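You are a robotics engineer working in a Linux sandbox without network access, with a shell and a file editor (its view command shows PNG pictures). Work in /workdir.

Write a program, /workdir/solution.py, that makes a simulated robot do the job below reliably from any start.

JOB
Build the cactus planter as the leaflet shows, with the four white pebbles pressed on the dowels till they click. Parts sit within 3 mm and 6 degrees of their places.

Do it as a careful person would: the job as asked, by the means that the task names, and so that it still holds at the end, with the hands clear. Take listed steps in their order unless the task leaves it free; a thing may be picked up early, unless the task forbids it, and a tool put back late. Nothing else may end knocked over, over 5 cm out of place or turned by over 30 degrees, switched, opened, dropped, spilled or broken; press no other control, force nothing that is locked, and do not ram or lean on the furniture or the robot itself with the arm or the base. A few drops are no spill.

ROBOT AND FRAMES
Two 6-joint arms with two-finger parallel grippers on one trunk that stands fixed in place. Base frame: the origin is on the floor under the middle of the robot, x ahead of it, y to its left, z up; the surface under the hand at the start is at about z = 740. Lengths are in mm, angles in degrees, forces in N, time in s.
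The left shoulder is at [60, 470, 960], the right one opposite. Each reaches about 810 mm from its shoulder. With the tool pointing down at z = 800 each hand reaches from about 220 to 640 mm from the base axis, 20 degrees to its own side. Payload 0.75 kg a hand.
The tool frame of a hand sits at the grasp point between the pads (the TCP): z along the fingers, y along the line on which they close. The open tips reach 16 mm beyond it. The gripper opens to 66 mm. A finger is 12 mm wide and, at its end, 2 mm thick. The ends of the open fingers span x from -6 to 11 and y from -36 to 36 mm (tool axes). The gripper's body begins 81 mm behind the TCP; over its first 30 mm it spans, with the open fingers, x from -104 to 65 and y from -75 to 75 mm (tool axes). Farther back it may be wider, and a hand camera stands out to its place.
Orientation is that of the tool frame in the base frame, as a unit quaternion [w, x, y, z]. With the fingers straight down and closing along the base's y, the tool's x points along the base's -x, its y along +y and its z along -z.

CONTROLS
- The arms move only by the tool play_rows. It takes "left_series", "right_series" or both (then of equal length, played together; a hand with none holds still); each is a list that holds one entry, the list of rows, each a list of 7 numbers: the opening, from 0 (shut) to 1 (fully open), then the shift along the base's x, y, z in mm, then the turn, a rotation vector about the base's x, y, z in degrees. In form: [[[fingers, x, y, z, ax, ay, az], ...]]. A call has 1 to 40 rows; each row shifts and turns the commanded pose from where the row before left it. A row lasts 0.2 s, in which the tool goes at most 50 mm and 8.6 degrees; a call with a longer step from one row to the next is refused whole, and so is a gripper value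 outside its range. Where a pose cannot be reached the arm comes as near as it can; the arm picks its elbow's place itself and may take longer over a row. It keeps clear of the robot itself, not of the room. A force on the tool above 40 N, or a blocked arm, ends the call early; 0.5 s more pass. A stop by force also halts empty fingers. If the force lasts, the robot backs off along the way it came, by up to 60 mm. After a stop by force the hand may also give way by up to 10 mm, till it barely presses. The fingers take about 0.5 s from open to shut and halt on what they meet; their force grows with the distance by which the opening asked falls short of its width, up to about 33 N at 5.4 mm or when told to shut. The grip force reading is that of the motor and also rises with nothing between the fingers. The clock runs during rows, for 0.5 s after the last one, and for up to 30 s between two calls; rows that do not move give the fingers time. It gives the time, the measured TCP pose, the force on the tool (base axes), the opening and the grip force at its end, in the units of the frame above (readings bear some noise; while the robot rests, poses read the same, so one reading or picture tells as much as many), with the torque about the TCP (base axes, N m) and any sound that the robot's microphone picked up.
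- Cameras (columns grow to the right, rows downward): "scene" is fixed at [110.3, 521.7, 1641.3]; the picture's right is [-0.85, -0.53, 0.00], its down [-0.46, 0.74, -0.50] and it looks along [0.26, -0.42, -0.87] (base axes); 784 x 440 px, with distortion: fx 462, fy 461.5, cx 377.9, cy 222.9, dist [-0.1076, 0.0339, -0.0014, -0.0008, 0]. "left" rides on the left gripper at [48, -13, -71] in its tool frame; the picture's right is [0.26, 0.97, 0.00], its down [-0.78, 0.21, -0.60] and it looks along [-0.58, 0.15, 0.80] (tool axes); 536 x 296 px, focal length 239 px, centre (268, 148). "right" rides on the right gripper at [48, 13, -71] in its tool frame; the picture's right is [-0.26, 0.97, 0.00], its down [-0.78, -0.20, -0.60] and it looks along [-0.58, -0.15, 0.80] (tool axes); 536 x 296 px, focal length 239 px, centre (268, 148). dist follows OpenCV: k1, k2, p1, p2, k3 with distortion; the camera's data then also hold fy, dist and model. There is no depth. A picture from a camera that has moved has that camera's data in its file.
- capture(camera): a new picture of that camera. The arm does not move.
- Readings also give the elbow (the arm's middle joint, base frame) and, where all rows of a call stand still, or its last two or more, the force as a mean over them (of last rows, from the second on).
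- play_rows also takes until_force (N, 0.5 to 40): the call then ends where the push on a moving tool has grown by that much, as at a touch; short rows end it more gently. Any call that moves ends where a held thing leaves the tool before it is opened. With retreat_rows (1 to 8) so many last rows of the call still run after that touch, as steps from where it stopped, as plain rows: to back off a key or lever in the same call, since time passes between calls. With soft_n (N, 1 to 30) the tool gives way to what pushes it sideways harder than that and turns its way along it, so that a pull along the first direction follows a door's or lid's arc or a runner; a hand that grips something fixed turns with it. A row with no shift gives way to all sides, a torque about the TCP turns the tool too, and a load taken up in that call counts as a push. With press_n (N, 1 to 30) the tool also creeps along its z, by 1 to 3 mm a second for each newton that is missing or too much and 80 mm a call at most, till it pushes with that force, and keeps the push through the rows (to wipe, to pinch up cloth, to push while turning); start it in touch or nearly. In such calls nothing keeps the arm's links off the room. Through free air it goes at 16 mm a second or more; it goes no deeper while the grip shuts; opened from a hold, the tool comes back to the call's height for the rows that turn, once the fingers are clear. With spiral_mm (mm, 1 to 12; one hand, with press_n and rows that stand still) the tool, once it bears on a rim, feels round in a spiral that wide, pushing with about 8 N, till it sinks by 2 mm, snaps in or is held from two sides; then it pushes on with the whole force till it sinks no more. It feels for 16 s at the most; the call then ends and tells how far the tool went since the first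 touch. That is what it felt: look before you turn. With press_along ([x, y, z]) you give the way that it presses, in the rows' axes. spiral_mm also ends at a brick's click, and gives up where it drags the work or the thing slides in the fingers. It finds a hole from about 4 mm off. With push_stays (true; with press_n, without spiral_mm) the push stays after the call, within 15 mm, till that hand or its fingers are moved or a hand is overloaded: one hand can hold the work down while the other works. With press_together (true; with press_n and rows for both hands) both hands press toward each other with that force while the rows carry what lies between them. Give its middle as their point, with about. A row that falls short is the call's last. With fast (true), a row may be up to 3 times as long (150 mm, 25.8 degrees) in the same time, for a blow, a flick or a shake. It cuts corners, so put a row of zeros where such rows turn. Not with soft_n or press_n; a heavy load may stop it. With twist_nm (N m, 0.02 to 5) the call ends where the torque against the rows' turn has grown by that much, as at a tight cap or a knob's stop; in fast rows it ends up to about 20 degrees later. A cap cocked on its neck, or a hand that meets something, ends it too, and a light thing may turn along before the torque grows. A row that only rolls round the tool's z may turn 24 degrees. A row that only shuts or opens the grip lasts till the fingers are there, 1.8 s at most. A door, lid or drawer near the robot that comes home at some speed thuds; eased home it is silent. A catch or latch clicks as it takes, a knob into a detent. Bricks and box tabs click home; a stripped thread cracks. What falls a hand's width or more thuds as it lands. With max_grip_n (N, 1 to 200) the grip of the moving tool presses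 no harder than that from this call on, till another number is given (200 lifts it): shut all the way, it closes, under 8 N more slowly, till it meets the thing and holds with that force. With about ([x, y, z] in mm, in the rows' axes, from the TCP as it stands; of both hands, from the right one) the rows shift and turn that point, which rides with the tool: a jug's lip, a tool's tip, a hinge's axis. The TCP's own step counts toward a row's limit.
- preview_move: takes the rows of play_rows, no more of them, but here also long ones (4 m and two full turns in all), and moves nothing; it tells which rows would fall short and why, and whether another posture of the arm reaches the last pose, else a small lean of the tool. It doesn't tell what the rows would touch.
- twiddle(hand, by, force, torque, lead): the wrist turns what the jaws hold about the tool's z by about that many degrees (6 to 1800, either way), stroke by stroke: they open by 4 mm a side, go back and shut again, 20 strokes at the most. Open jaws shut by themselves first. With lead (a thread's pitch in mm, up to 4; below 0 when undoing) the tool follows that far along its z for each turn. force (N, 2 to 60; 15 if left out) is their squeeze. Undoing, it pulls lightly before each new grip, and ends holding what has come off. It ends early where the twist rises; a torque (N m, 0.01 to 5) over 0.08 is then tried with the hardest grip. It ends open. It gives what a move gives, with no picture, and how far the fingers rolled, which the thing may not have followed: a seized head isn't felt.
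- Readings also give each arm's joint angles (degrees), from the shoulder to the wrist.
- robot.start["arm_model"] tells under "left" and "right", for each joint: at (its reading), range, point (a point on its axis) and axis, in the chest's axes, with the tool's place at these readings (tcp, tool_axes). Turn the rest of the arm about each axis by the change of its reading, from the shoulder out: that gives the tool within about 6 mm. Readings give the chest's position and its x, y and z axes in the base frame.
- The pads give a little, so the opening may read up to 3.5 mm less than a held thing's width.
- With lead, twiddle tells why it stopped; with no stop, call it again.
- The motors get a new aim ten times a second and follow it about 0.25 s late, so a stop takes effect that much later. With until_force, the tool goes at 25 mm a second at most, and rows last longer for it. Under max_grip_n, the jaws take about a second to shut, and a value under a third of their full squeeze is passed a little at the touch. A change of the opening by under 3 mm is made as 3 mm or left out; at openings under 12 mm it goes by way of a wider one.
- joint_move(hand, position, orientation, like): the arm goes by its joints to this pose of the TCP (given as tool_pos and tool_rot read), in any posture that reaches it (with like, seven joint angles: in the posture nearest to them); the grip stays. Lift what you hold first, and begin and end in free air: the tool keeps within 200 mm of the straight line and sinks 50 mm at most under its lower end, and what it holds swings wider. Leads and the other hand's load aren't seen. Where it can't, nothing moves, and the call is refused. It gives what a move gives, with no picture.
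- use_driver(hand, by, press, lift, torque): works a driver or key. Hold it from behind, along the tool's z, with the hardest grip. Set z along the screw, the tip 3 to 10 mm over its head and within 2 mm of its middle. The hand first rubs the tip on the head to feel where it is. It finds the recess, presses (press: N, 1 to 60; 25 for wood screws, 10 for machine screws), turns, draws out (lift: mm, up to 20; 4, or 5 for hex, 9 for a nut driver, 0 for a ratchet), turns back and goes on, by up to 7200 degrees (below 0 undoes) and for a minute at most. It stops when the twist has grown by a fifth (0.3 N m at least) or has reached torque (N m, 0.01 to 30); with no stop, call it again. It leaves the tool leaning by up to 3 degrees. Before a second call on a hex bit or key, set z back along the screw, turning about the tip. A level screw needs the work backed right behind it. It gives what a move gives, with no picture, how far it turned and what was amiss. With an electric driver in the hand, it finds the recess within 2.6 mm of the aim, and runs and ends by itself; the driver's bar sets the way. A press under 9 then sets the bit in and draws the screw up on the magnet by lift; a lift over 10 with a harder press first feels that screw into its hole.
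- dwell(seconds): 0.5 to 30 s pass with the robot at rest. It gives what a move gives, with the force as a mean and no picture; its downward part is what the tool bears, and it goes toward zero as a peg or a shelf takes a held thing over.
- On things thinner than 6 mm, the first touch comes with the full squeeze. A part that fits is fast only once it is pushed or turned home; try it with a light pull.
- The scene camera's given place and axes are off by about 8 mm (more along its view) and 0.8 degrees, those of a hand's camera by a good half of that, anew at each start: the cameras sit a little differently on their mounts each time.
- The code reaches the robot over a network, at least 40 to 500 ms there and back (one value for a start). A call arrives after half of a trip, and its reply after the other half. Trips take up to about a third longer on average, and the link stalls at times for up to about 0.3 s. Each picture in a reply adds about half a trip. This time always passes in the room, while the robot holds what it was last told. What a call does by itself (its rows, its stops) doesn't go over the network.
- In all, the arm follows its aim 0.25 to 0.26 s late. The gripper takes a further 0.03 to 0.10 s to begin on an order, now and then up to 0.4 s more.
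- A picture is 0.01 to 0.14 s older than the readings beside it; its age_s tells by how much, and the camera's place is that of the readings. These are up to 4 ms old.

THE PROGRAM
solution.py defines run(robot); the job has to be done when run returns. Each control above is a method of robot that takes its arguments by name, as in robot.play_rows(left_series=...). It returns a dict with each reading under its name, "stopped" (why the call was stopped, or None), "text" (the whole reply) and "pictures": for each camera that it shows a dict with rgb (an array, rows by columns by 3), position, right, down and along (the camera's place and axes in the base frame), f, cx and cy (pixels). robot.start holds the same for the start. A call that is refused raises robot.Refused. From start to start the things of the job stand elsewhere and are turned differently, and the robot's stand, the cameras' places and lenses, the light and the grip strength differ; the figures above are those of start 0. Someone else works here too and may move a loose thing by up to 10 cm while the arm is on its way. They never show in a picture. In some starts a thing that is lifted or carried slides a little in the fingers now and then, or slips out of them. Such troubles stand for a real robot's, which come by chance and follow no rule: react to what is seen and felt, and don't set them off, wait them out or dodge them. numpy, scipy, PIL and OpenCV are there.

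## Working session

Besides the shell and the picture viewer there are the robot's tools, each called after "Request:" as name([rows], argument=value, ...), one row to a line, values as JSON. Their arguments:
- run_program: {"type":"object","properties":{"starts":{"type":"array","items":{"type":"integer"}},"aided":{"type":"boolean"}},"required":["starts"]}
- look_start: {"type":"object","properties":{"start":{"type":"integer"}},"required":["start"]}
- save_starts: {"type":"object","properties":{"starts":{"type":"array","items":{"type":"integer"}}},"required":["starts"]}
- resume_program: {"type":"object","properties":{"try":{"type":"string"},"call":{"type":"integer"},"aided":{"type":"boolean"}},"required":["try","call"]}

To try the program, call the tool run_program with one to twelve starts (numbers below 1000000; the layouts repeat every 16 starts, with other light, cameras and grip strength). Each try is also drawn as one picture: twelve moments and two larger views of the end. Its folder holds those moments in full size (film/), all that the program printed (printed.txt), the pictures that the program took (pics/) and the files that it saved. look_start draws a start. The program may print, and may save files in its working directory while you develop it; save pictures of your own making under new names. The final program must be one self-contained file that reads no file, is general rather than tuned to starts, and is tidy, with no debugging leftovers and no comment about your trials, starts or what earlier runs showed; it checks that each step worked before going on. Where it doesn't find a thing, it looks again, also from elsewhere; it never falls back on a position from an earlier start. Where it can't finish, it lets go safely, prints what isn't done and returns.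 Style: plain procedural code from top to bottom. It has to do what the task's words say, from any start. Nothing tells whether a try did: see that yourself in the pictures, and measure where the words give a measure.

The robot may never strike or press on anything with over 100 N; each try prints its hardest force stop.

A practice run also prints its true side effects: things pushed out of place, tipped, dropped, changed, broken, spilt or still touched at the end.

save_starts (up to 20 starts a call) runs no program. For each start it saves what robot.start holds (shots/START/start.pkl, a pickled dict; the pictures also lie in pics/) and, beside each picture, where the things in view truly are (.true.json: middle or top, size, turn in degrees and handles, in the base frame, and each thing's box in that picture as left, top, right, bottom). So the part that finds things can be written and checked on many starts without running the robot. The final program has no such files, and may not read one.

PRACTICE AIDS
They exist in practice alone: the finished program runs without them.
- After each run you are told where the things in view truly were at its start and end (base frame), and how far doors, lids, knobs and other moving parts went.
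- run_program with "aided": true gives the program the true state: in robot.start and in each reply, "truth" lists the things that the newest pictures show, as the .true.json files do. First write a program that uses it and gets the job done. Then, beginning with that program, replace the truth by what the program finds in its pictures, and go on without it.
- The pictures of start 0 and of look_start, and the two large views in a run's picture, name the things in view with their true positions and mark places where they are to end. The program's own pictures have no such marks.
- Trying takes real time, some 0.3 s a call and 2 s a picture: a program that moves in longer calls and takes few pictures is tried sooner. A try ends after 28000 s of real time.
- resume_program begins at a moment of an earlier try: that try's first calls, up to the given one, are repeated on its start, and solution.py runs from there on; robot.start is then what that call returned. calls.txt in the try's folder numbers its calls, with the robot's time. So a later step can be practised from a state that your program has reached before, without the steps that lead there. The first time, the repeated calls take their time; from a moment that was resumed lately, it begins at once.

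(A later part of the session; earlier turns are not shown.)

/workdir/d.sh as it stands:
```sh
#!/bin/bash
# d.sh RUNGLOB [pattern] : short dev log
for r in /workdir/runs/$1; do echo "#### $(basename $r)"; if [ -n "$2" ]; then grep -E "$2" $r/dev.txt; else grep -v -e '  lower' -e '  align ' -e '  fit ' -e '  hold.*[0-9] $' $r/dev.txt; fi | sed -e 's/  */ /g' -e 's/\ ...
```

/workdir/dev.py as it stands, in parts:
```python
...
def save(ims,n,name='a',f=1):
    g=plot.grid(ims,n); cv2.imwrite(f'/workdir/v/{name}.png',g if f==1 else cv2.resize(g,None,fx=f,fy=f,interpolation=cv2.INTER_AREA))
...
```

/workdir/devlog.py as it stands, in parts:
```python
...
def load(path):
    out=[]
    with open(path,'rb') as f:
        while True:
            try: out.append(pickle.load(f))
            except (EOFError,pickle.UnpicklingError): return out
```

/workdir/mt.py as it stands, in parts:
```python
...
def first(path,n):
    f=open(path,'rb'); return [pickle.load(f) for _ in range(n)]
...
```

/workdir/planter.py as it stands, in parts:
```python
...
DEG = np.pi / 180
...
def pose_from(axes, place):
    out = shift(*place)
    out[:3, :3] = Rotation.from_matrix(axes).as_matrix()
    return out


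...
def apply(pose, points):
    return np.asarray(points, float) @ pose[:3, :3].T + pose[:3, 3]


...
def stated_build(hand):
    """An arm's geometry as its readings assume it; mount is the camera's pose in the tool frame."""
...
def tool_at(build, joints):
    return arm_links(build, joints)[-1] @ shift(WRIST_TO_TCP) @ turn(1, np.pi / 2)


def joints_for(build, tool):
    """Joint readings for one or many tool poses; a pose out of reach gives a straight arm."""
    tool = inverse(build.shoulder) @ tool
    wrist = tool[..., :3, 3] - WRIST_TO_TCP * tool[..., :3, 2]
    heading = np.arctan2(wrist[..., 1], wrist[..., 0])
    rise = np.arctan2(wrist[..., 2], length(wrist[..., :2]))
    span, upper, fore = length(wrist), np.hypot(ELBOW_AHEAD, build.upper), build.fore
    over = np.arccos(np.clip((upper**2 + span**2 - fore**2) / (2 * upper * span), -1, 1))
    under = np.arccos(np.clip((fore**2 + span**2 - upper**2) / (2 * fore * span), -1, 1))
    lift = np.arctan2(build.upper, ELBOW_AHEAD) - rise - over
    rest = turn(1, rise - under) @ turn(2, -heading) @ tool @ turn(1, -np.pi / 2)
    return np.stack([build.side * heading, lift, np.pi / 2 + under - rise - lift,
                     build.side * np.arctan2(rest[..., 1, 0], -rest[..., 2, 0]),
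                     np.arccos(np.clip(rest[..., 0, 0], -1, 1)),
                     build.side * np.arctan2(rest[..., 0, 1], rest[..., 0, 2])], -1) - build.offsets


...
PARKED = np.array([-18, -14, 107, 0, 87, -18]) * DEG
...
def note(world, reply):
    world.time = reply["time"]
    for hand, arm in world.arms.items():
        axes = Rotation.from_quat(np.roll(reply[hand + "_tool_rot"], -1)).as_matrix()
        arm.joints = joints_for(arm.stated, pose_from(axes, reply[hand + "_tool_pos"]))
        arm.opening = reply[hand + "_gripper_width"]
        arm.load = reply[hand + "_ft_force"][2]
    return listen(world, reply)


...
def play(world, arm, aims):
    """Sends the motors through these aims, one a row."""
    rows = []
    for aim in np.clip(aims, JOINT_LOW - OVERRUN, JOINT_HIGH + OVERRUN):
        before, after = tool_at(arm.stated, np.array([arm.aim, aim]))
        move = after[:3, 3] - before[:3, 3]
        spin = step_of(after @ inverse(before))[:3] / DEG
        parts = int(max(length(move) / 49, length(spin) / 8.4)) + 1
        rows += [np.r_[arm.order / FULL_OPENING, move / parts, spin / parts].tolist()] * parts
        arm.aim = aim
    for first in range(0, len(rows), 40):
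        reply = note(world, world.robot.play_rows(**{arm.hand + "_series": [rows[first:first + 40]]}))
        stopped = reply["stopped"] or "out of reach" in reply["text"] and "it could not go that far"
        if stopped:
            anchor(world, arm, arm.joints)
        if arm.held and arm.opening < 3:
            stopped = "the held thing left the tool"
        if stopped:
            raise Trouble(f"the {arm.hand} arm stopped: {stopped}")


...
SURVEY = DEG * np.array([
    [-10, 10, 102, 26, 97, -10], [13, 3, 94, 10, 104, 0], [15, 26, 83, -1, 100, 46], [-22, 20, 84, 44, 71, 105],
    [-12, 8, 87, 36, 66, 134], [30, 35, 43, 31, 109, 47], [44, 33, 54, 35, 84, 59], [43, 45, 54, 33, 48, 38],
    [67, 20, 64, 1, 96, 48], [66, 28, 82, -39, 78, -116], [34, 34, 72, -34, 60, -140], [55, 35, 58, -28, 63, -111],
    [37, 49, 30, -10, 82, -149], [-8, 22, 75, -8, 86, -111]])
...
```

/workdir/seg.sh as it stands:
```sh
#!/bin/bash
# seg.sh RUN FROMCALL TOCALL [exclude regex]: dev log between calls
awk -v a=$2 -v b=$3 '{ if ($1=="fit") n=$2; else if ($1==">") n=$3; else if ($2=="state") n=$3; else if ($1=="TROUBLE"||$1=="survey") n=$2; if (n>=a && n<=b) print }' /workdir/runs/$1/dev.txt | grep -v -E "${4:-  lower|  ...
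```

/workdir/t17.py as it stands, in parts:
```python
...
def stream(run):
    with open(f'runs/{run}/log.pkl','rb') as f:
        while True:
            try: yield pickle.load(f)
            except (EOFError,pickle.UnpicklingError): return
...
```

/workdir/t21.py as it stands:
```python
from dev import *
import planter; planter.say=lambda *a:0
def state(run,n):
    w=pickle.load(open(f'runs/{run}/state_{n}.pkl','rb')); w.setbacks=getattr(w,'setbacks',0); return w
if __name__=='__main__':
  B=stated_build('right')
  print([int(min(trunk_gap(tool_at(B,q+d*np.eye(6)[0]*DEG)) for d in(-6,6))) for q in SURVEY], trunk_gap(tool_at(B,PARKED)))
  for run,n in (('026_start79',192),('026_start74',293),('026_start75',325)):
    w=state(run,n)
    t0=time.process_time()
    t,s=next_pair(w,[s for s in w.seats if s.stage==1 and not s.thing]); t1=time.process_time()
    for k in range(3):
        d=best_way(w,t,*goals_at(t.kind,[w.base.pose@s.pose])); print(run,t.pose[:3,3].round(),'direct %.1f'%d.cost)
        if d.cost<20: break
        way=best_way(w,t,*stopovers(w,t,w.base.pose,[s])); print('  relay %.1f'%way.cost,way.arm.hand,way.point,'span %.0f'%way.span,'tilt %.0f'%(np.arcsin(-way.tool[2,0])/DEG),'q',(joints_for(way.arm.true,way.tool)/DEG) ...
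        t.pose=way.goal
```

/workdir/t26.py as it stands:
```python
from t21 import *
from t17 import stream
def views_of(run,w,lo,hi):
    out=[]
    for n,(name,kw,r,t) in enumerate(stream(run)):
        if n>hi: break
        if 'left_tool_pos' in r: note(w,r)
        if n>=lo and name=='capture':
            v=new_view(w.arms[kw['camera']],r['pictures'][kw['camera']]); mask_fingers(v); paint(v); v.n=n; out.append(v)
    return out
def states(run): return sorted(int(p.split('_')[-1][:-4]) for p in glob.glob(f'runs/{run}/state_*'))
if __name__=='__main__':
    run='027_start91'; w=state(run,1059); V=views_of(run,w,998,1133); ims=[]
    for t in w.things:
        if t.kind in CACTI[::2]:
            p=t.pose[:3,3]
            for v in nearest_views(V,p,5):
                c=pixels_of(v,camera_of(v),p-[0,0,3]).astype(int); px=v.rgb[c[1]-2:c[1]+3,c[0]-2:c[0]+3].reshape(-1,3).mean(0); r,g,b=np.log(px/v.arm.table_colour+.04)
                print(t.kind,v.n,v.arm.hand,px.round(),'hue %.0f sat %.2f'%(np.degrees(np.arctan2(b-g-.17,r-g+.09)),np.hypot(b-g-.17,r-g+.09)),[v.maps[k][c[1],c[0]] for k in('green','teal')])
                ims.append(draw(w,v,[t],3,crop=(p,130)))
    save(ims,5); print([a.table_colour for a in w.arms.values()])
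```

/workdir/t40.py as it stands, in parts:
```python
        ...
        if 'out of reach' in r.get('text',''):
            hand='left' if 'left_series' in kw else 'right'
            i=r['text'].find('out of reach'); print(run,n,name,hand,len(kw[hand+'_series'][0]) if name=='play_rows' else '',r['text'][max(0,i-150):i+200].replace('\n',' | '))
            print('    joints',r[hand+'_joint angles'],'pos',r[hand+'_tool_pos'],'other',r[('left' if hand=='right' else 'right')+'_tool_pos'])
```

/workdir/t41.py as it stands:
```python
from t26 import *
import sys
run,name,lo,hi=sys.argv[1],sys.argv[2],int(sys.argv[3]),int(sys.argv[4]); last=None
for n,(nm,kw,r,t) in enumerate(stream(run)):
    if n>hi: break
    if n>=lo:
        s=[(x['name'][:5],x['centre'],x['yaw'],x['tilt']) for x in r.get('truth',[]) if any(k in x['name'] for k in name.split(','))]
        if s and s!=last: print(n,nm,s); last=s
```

```bash
cd /workdir && cat > t47.py <<'E'
from t26 import *
import sys
np.set_printoptions(precision=0,suppress=True,linewidth=200)
for run in sys.argv[1:]:
    for n,(name,kw,r,t) in enumerate(stream(run)):
        if r.get('stopped') or 'out of reach' in r.get('text',''):
            hand='left' if 'left_series' in kw else 'right'; q=r[hand+'_tool_rot']; R=Rotation.from_quat(np.roll(q,-1)).as_matrix()
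            i=r['text'].find('out of reach')
            print(run[-3:],n,hand,str(r['stopped'])[:22],r['text'][i+48:i+120] if i>0 else '','q',np.delete(r[hand+'_joint angles'],2),'p',np.array(r[hand+'_tool_pos']),'z',(R[:,2]*10),'x',R[:,0]*10,'el',np.array(r[hand+'_elbow']))
E
python t47.py 030_start129 030_start136 030_start134
```

```text
129 526 left stopped in row 1 (left  q [ 15.  51.  66.   0.  68. -16.] p [559. 332. 764.] z [ -1.   0. -10.] x [-9.  5.  1.] el [ 322.  398. 1101.]
129 590 left stopped in row 19 (lef  q [-18.  -4. 128.   0.  54.  88.] p [338. 559. 893.] z [  0.   0. -10.] x [  3. -10.  -0.] el [  98.  482. 1263.]
129 657 left stopped in row 6 (left  q [-18. -12. 135.   9.  43. 150.] p [347. 544. 912.] z [  3.  -0. -10.] x [10. -1.  3.] el [  53.  468. 1266.]
129 724 left stopped in row 8 (left  q [-22. -23. 136.   5.  61. 151.] p [283. 545. 946.] z [  1.  -0. -10.] x [10. -1.  1.] el [   1.  446. 1259.]
129 788 left stopped in row 23 (lef  q [-19. -15. 129.   5.  61. 121.] p [321. 544. 944.] z [  1.  -0. -10.] x [ 8. -6.  1.] el [  40.  463. 1265.]
129 855 left stopped in row 9 (left  q [-22. -19. 140.   5.  55. 152.] p [276. 543. 909.] z [  1.  -0. -10.] x [10. -1.  1.] el [  22.  455. 1263.]
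129 919 left stopped in row 23 (lef  q [-19. -15. 129.   5.  60. 123.] p [323. 544. 944.] z [  1.  -0. -10.] x [ 8. -6.  1.] el [  42.  464. 1265.]
129 983 left stopped in row 23 (lef  q [-19. -15. 129.   5.  61. 122.] p [320. 544. 944.] z [  1.  -0. -10.] x [ 8. -6.  1.] el [  40.  463. 1265.]
129 1047 left stopped in row 22 (lef  q [-19. -15. 128.   5.  61. 118.] p [323. 546. 946.] z [  1.  -0. -10.] x [ 8. -7.  1.] el [  42.  464. 1265.]
129 1111 left stopped in row 23 (lef  q [-19. -15. 129.   5.  61. 120.] p [322. 544. 946.] z [  1.  -0. -10.] x [ 8. -6.  1.] el [  42.  464. 1265.]
129 1175 left stopped in row 22 (lef  q [-19. -15. 128.   4.  62. 117.] p [323. 547. 948.] z [  1.  -0. -10.] x [ 7. -7.  1.] el [  42.  464. 1265.]
136 381 left stopped in row 5 (left  q [ 32.  24. 103. -10.  42.  38.] p [461. 250. 838.] z [  2.  -0. -10.] x [-10.   0.  -2.] el [ 209.  378. 1211.]
136 674 right stopped in row 18 (rig  q [-14.  44. 105.  55.  82.  28.] p [ 410. -388.  796.] z [-2.  9. -4.] x [-1.  4.  9.] el [ 304. -529. 1135.]
134 529 left None row 2 (row 2: the arm would meet the robot's body; short by 5.0 mm and 0 q [  70.   56.   58.  -17.   53. -124.] p [312. -80. 771.] z [ 3. -1. -9.] x [ 9. -4.  3.] el [ 157.  207. 1081.]
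```

```bash
cd /workdir && ./seg.sh 030_start129 509 527 'fits|recognise|there|reclaim' | cut -c1-125 | head -22; cat > tr.sh <<'E'
python t41.py "$@" | python3 -c "
import sys,re
for l in sys.stdin: print(re.sub(r'\.0|\'| \(','',l.strip())[:230].replace('play_rows','').replace(', ',' '))"
E
sh tr.sh 030_start129 'long,slat board' 510 535 | cut -c1-190; python - <<'E'
from t26 import *
for n,(name,kw,r,t) in enumerate(stream('030_start129')):
    if n in (526,590,657,724,788): print(n,r['left_ft_force'],r['left_ft_torque'],r['stopped'][:300], r.get('heard'))
    if n==7: pass
    if n>790: break
E
```

```text
 fit 509 base [2572.39 0.02] [0. -0. 0. -0. 0. 0.] [0.06 0.03]
survey 509 emptied [] missing []
=== state 509 t 979.3
take long slat left cost 3.27
 fit 512 long slat [454.81 0.89] [0.01 0. -0.01 -2.57 -0.94 -0.02] [0.89 0.89]
 fit 514 long slat [979.76 0.75] [0.01 -0. 0.02 0.13 -0.31 -0.] [0.75 0.75]
 align [-0.08 -0.45 -0.06] [0.48 0.25 -6.12]
 align [0.2 0.78 0.11] [-3.35 0.81 -4.88]
 align [0.18 0.79 -0.13] [-3.24 0.82 -4.88]
 align [0.18 0.79 -0.13] [-3.24 0.82 -4.68]
 align [0.08 0.47 -0.16] [-3.41 0.78 -4.52]
 align [0.11 0.57 -0.15] [-3.62 0.79 -4.41]
 align [0.11 0.58 -0.15] [-3.83 1.09 -4.41]
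 align [0.15 0.32 -0.18] [-4.09 1.08 -4.22]
 align [0.11 0.21 -0.19] [-4.18 1.07 -4.24]
 align [0.11 0.22 -0.19] [-4.28 1.17 -4.14]
TROUBLE 527 the left arm stopped: stopped in row 1 (left hand): the force on the tool passed its limit at 40 N (the readings 
HEARD thud
510  [(long  [403 92 778] 6 17),long  [411 68 764] -43 0),long  [359 13 764] 137 0),long  [530 347 754] -33 0),slat  [453 250 744] -107 0)]
521  [(long  [403 92 778] 6 17),long  [411 68 764] -43 0),long  [359 13 764] 137 0),long  [530 346 754] -33 0),slat  [453 250 744] -107 0)]
526  [(long  [403 92 778] 6 17),long  [411 68 764] -43 0),long  [359 13 764] 137 0),long  [532 348 754] -32 0),slat  [453 250 744] -107 0)]
527 joint_move [(long  [403 92 778] 6 17),long  [411 68 764] -43 0),long  [359 13 764] 137 0),long  [532 349 754] -32 0),slat  [453 250 744] -107 0)]
528  [(long  [403 92 778] 6 17),long  [411 68 764] -43 0),long  [359 13 764] 137 0),long  [298 561 1039] -1 6)]
529  [(long  [403 92 778] 6 17),long  [411 68 764] -43 0),long  [359 13 764] 137 0),long  [298 560 746] -3 0)]
532  [(long  [403 92 778] 6 17),long  [411 68 764] -43 0),long  [359 13 764] 137 0),long  [298 560 746] -3 0),slat  [453 250 744] -107 0)]
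526 [3.4, -1.0, 3.6] [0.01, 0.03, -0.16] stopped in row 1 (left hand): the force on the tool passed its limit at 40 N (the readings are from after the stop); the commanded pose is now the measured one None
590 [-1.0, -1.0, 4.6] [0.07, 0.19, 0.0] stopped in row 19 (left hand): the force on the tool passed its limit at 55 N (the readings are from after the stop); the commanded pose is now the measured one None
657 [-0.1, -4.2, 1.4] [0.32, 0.12, 0.04] stopped in row 6 (left hand): the force on the tool passed its limit at 42 N (the readings are from after the stop); the commanded pose is now the measured one None
724 [-1.2, -3.2, 3.3] [0.45, -0.01, 0.04] stopped in row 8 (left hand): the force on the tool passed its limit at 47 N (the readings are from after the stop); the commanded pose is now the measured one None
788 [-5.7, -5.0, 3.1] [0.47, -0.26, 0.18] stopped in row 23 (left hand): the force on the tool passed its limit at 40 N (the readings are from after the stop); the commanded pose is now the measured one None
```

```bash
cd /workdir && python - <<'E'
from t26 import *
import cv2
run='030_start129'; w=state(run,589); ims=[]
for n,(name,kw,r,t) in enumerate(stream(run)):
    if n==0: p=r['pictures']['scene']; ims.append(cv2.resize(p['rgb'],None,fx=1.37,fy=1.37)[:592,:1072]); print({k:v for k,v in p.items() if k!='rgb'})
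    if n in (531,533,535,537,): 
        for c,p in r['pictures'].items(): ims.append(p['rgb'])
    if n>540: break
print([i.shape for i in ims])
S=ims[0]; rest=ims[1:3]
cv2.imwrite('v/a.png',np.hstack([S,np.vstack(rest)])[...,::-1] if len(rest)==2 else S[...,::-1])
E
```

```text
{'position': array([ -277.1, -1098.4,  2000.3]), 'right': array([ 0.83, -0.56,  0.  ]), 'down': array([-0.39, -0.57, -0.73]), 'along': array([ 0.41,  0.6 , -0.69]), 'f': 562.5, 'cx': 377.9, 'cy': 222.9, 'fy': 561.9, 'dist': array([-0.11,  0.03, -0.  , -0.  ,  0.  ]), 'model': 'radial', 'age_s': 0.09}
[(592, 1072, 3), (296, 536, 3), (296, 536, 3), (296, 536, 3)]
```

View /workdir/v/a.png

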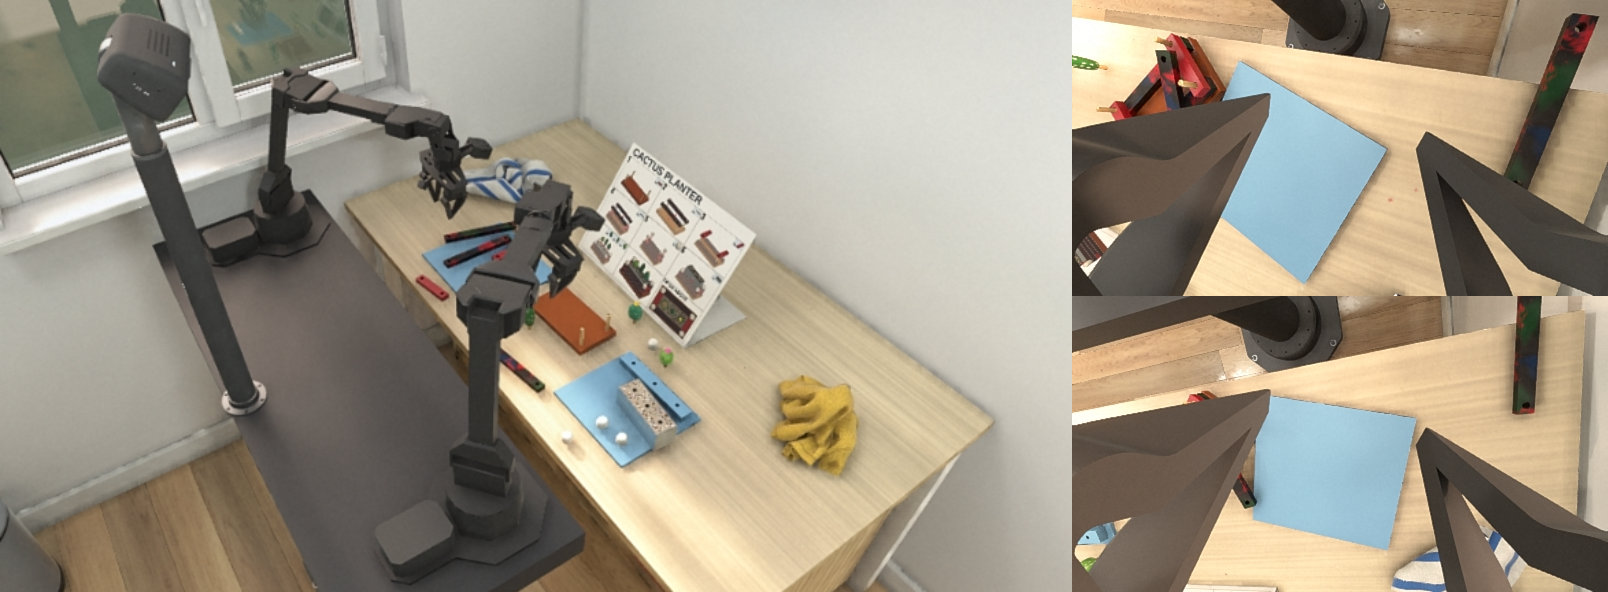

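```bash
cd /workdir && ./d.sh 030_start136 'TROUBLE|take|move part|rake|FAILED|no way' | cut -c1-100 | head -42; ./seg.sh 030_start136 366 382 'fits|recognise|there|reclaim|lower|align' | tail -8 | cut -c1-120; sh tr.sh 030_start136 'short' 372 384 | tail -6;  ./seg.sh 030_start134 510 530 'fits|recognise|there|reclaim|lower|align|fit ' | tail -8 | cut -c1-120
```

```text
#### 030_start136
move part short slat
take short slat left cost 1.1
move part pebble
take pebble right cost 0.38
take base left cost 0.62
take base right cost 0.95
take long slat left cost 0.83
take long slat left cost 0.7
take short slat right cost 6.4
take short slat left cost 0.6
take long slat left cost 1.11
take long slat left cost 1.02
TROUBLE 382 the left arm stopped: the held thing left the tool
take long slat left cost 1.42
take pebble right cost 1.9
take pebble right cost 0.72
TROUBLE 592 a pebble did not stay in its seat
move part pebble
take pebble right cost 5.64
TROUBLE 675 the right arm stopped: stopped in row 18 (right hand): the force on the tool passed its 
move part pebble
rake pebble -2.47 right [414.34 -236.65 767.06] [384.84 -287.75 767.06] [0.36 -0.3 -0.88]
move part pebble
take pebble right cost 6.31
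move part pebble
take pebble right cost 13.56
move part pebble
take pebble right cost 3.17
take pebble right cost 0.23
take pebble right cost 0.63
take pebble right cost 0.73
take bed right cost 0.57
 > FAILED 1069 bed true-mine [0.3 -0.9 0.6] z 797.0 tilt 1 /1 dyaw 0 
 > FAILED 1099 bed true-mine [0.5 -0.9 0.9] z 797.0 tilt 0 /0 dyaw 0 
 > FAILED 1125 bed true-mine [-0.1 -0.8 1.6] z 798.0 tilt 1 /1 dyaw 1 
 > FAILED 1143 bed true-mine [-1.1 0.2 0.9] z 823.0 tilt 0 /0 dyaw -0 
 > FAILED 1161 bed true-mine [-0.5 -0.2 1.2] z 823.0 tilt 0 /0 dyaw -0 
take tall cactus right cost 1.01
take round cactus right cost 0.49
take flat cactus right cost 0.67
take round cactus left cost 0.36
take long slat left cost 1.02
 fit 372 long slat [509.17 0.99] [0.01 0.01 -0. -0.94 -0.28 0.] [0.99 0.99]
 fit 374 long slat [973.83 0.99] [0.02 -0.01 -0.03 0.05 0.06 -0.02] [0.99 0.99]
 grip 20.9 of 22 tilt 14.0 joints [24.2 29.1 110.75 -14.5 30.09 46.41]
 fit 378 long slat [375.6 1.] [0.15 -0.37 -0.33 -0.18 0.52 -0.37] [1. 1.]
 > gripped 378 long slat true-mine [1.4 0.1 1.] z 755.0 tilt 0 /1 dyaw 0 
 hold long slat 375.6 1.0
TROUBLE 382 the left arm stopped: the held thing left the tool
372 capture [(short [457 -97 777] -144 0),short [359 36 777] -144 0)]
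 > PRESSED 514 pebble true-mine [-0.6 0.7 -0.3] z 807.0 tilt 0 /0 dyaw 1 
=== state 514 t 963.9
take pebble left cost 1.05
TROUBLE 530 the left arm stopped: it could not go that far
```

```bash
cd /workdir && cat > t48.py <<'E'
import glob,re,numpy as np
rows=[]
num=lambda s:[float(x) for x in re.findall(r'-?\d+\.?\d*',s)]
for d in sorted(glob.glob('runs/0[23][0679]*')):
    L=open(d+'/dev.txt').read().split('\n'); kind=None; first=None; gap=lag=0; wig=0
    for l in L:
        if l.startswith(' > aligned'): kind=re.search(r'\d+ (\D+?)( true|$)',l).group(1); first=None; wig=0; n=l.split()[2]
        elif l.startswith('  lower'): v=num(l); gap,lag=-v[5],v[6]
        elif l.startswith('  wiggle'): wig+=1
        elif l.startswith(' depth') and kind and 'slat' in kind:
            v=num(l)
            if first is None: first=(max(v[1:3]),abs(v[1]-v[2]),gap,lag,wig)
            elif first[0]<3.9: rows.append((*first,max(v[1:3]),abs(v[1]-v[2]),d[5:],n,kind)); kind=None
print(len(rows))
a=np.array([r[:7] for r in rows]); ok=a[:,5]<3.9
print('max',np.percentile(a[ok,0],[50,90,97,100]),'diff',np.percentile(a[ok,1],[50,90,97,100]),'gap',np.percentile(a[ok,2],[50,90,97,100]))
for r in rows:
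    if r[5]>=3.9 or r[0]>2.3: print(' '.join('%.1f'%x for x in r[:7]),*r[7:])
E
python t48.py; python - <<'E'
from t26 import *
np.set_printoptions(precision=0,suppress=True,linewidth=200)
B=stated_build('left'); P=np.array([[-104,0,-81],[-104,0,-130],[65,0,-81],[0,75,-81],[0,-75,-81],[0,75,-111],[0,-75,-111],[0,35,-200],[0,-35,-200]],float)
for d in (0,-6):
    path=[PARKED]+[q+np.array([d,0,0,0,0,0])*DEG for q in SURVEY]+[PARKED]; out=[]
    for a,b in zip(path,path[1:]):
        T=tool_at(B,np.linspace(a,b,20)); p=(P@np.swapaxes(T[:,:3,:3],1,2)+T[:,None,:3,3]).reshape(-1,3); out.append(p[p[:,1].argmax()])
    print(d,[tuple(int(x) for x in o) for o in out if o[1]>560])
E
```

```text
226
max [-0.17    1.508   2.0512  3.29  ] diff [ 0.89    2.734   5.2004 11.87  ] gap [-0.62  0.7   0.89  0.99]
2.8 8.4 -3.2 0.0 0.0 1.1 0.6 027_start101 317 long slat
2.3 8.2 -1.0 0.0 2.0 2.4 3.7 027_start86 209 long slat
0.8 0.2 0.7 2.3 0.0 5.0 5.3 027_start95 374 long slat
-0.3 0.1 -0.5 0.0 0.0 5.3 5.8 027_start95 399 long slat
2.9 6.3 -0.3 0.4 1.0 6.2 6.6 027_start95 428 long slat
-1.6 1.4 -1.3 0.0 0.0 5.3 6.5 027_start95 457 long slat
-2.8 0.3 -3.0 0.0 0.0 4.0 4.8 027_start95 485 long slat
-2.7 1.3 -3.6 0.0 0.0 5.1 6.1 027_start95 513 long slat
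1.4 0.4 0.9 1.6 0.0 4.4 4.8 027_start95 600 long slat
-0.1 0.1 -0.1 0.0 1.0 5.6 4.0 029_start102 171 long slat
3.3 11.9 -2.3 0.0 0.0 2.0 0.5 029_start107 201 long slat
-1.3 0.9 -1.5 0.0 0.0 4.1 2.2 029_start108 330 long slat
2.9 3.6 0.8 0.0 1.0 2.1 0.2 029_start111 265 long slat
0.7 1.6 0.9 0.0 2.0 3.9 3.7 029_start99 205 long slat
3.7 3.3 2.2 5.8 0.0 21.4 19.3 030_start129 412 long slat
2.6 1.5 1.0 0.1 0.0 0.7 0.4 030_start131 217 short slat
-1.0 0.2 -1.1 0.0 0.0 5.3 6.6 030_start143 443 long slat
0.7 1.3 0.2 0.0 0.0 4.9 6.6 030_start143 466 long slat
0 [(330, 633, 1131), (437, 567, 1116), (500, 663, 1143), (500, 663, 1143), (467, 582, 1214), (528, 612, 1069), (364, 633, 1129)]
-6 [(330, 633, 1131), (425, 606, 1116), (477, 708, 1143), (477, 708, 1143), (453, 624, 1214), (510, 661, 1069), (510, 661, 1069)]
```

```bash
cd /workdir && cat > t49.py <<'E'
from t26 import *
np.set_printoptions(precision=0,suppress=True,linewidth=200)
out=[]
for d in sorted(glob.glob('runs/030*')+glob.glob('runs/029*')):
    for n,(name,kw,r,t) in enumerate(stream(d[5:])):
        if name!='play_rows': continue
        h='left' if 'left_series' in kw else 'right'
        T=pose_from(Rotation.from_quat(np.roll(r[h+'_tool_rot'],-1)).as_matrix(),r[h+'_tool_pos'])
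        out.append(np.r_[int(d.split('start')[1]),n,apply(T,[-104,0,-100]),apply(T,[0,0,-200]),r[h+'_elbow'],'robot\'s body' in r['text']])
np.save('v/poses.npy',out)
E
python t49.py; python - <<'E'
import numpy as np
np.set_printoptions(precision=0,suppress=True,linewidth=200)
a=np.load('/workdir/v/poses.npy'); print(a[a[:,-1]>0])
b=a[abs(a[:,3])<330]; b=b[np.argsort(b[:,2])]; seen=set()
for r in b[:400]:
    k=(r[0],int(r[1])//40)
    if k not in seen and len(seen)<10: print(r)
    seen.add(k)
E
sh tr.sh 030_start143 'long' 440 500 | cut -c1-150 | awk 'NR%3==0' | head -12; ./seg.sh 030_start136 560 676 'fits|recognise|reclaim|align |hold' | cut -c1-110 | grep -v '^ lower' | head -30; sh tr.sh 030_start136 finial 580 680 | cut -c1-150 | tail -6
```

```text
[[ 134.  529.  191.  -29.  831.  253.  -51.  960.  157.  207. 1081.    1.]]
[ 134.  522.  165.  -20.  868.  226.  -46.  997.  141.  218. 1112.    0.]
[ 132.  598.  166.  -50.  910.  223.  -49. 1043.  130. -289. 1196.    0.]
[ 111.  958.  168.  -74.  937.  220.  -77. 1072.  122. -319. 1219.    0.]
[ 135.  772.  168.  -61.  954.  240.  -67. 1079.  130. -312. 1212.    0.]
[ 134.  168.  172.  -25.  909.  236.   -7. 1038.  141.  251. 1157.    0.]
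[ 110.  478.  173.   20.  904.  224.  -15. 1034.  136.  246. 1154.    0.]
[ 110.  131.  174.   20.  905.  225.  -14. 1036.  136.  246. 1154.    0.]
[ 139. 1055.  175.  -83.  971.  210.  -20. 1096.  121. -287. 1197.    0.]
[ 130.  377.  175.  -33.  914.  213.   12. 1046.  130. -251. 1162.    0.]
[ 135.  252.  175.  -55.  907.  236.  -70. 1037.  145.  210. 1096.    0.]
443  [(long  [424 -11 764] -105 0),long  [465 210 754] -6 0),long  [423 -10 816] 75 1),long  [350 7 764] 75 0)]
446  [(long  [424 -11 764] -105 0),long  [465 210 754] -6 0),long  [424 -11 808] 75 1),long  [350 7 764] 75 0)]
450  [(long  [424 -11 764] -105 0),long  [465 210 754] -6 0),long  [423 -10 791] 75 1),long  [350 7 764] 75 0)]
455  [(long  [424 -11 764] -105 0),long  [465 210 754] -6 0),long  [424 -12 842] 76 3),long  [350 7 764] 75 0)]
461  [(long  [424 -11 764] -105 0),long  [465 210 754] -6 0),long  [426 -11 841] 76 1),long  [350 7 764] 75 0)]
465  [(long  [424 -11 764] -105 0),long  [465 210 754] -6 0),long  [422 -10 816] 76 1),long  [350 7 764] 75 0)]
468  [(long  [424 -11 764] -105 0),long  [465 210 754] -6 0),long  [423 -10 810] 76 1),long  [350 7 764] 75 0)]
472  [(long  [424 -11 764] -104 0),long  [465 210 754] -6 0),long  [424 -11 791] 76 0),long  [350 7 764] 76 0)]
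476  [(long  [425 -12 764] -104 0),long  [465 210 754] -6 0),long  [422 -10 841] 76 2),long  [351 6 764] 76 0)]
480  [(long  [425 -12 764] -104 0),long  [465 210 754] -6 0),long  [342 -66 847] 76 0),long  [351 6 764] 76 0)]
485  [(long  [425 -12 764] -104 0),long  [465 210 754] -6 0),long  [425 -14 821] 76 1),long  [351 6 764] 76 0)]
488  [(long  [425 -12 764] -104 0),long  [465 210 754] -6 0),long  [424 -13 814] 76 0),long  [351 6 764] 76 0)]
 fit 561 pebble [135.32 0.93] [0.02 -0.09 -0.57 -0.55 -0.42 -0.12] [0.92 0.93]
 > gripped 561 pebble true-mine [-2.2 2.1 1.4] z 751.0 tilt 0 /0 dyaw -1 
 fit 567 base [496.84 0.91] [-0.01 0.02 -0.07 0.51 -1.54 0.08] [0.76 0.75]
 > aligned 573 pebble true-mine [-1.2 1.3 1.6] z 824.0 tilt 0 /0 dyaw -1 
 wiggle 6.23 [-0.4 0.66 -6.23]
 wiggle 4.43 [-1.26 -0.89 -4.43]
 depth 2.0 [1.19 1.19] joints [40. 51. 54. 7. 68. 139.]
 fit 586 base [144.88 0.88] [-0. 0.01 0.19 1.51 -0.6 -0.11] [0.64 0.64]
 > SEATED 586 pebble true-mine [-2. 2.8 5.3] z 812.0 tilt 30 /0 dyaw 1 
 there pebble 140.71 0.18
 fit 592 base [275.18 0.87] [-0.01 -0.02 0.16 -0.26 0.55 -0.01] [0.64 0.63]
 there? close pebble 446.12 0.38
TROUBLE 592 a pebble did not stay in its seat
 fit 654 base [1612.71 0.86] [-0. -0.01 0.02 0.01 0.62 -0.05] [0.71 0.71]
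 there pebble 498.09 0.94
survey 654 emptied [] missing []
=== state 654 t 1232.6
move part pebble
take pebble right cost 5.64
 fit 663 pebble [150.44 0.51] [-0.77 -0.18 -0.2 -0.33 0.6 -0.55] [0.51 0.49]
 fit 665 pebble [196.54 0.66] [0.49 -0.1 -0.87 0.1 -0.06 0.16] [0.66 0.66]
 grip 24.1 of 24.36 tilt 21.0 joints [41.53 42.54 73.83 5.18 41.23 -6.18]
 fit 669 pebble [148.93 0.69] [-0.12 -0.19 -0.17 0.29 0.15 -0.15] [0.67 0.69]
 > gripped 669 pebble true-mine [-0.3 -1.3 2.6] z 812.0 tilt 30 /80 dyaw -1 
 SLID pebble 44 0.6 0.89 [-0.67 -30.6 -3.06] [0.41 0.8 0.37]
TROUBLE 675 the right arm stopped: stopped in row 18 (right hand): the force on the tool passed its limit at 4
674  [(pebbl [331 -68 750] -19 0),pebbl [391 59 807] 122 0),pebbl [400 -376 800] 33 113),pebbl [446 -465 750] -45 0)]
675 joint_move [(pebbl [331 -68 750] -19 0),pebbl [391 59 807] 122 0),pebbl [401 -376 800] 33 113),pebbl [446 -465 750] -45 0)]
676  [(pebbl [331 -68 750] -19 0),pebbl [391 59 807] 122 0),pebbl [405 -377 834] 33 112),pebbl [446 -465 750] -45 0)]
677  [(pebbl [331 -68 750] -19 0),pebbl [391 59 807] 122 0),pebbl [384 -276 791] 102 50),pebbl [446 -465 750] -45 0)]
679  [(pebbl [331 -68 750] -19 0),pebbl [391 59 807] 122 0),pebbl [385 -274 772] 101 49),pebbl [446 -465 750] -45 0)]
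680  [(pebbl [331 -68 750] -19 0),pebbl [391 59 807] 122 0),pebbl [385 -274 769] 101 50),pebbl [446 -465 750] -45 0)]
```

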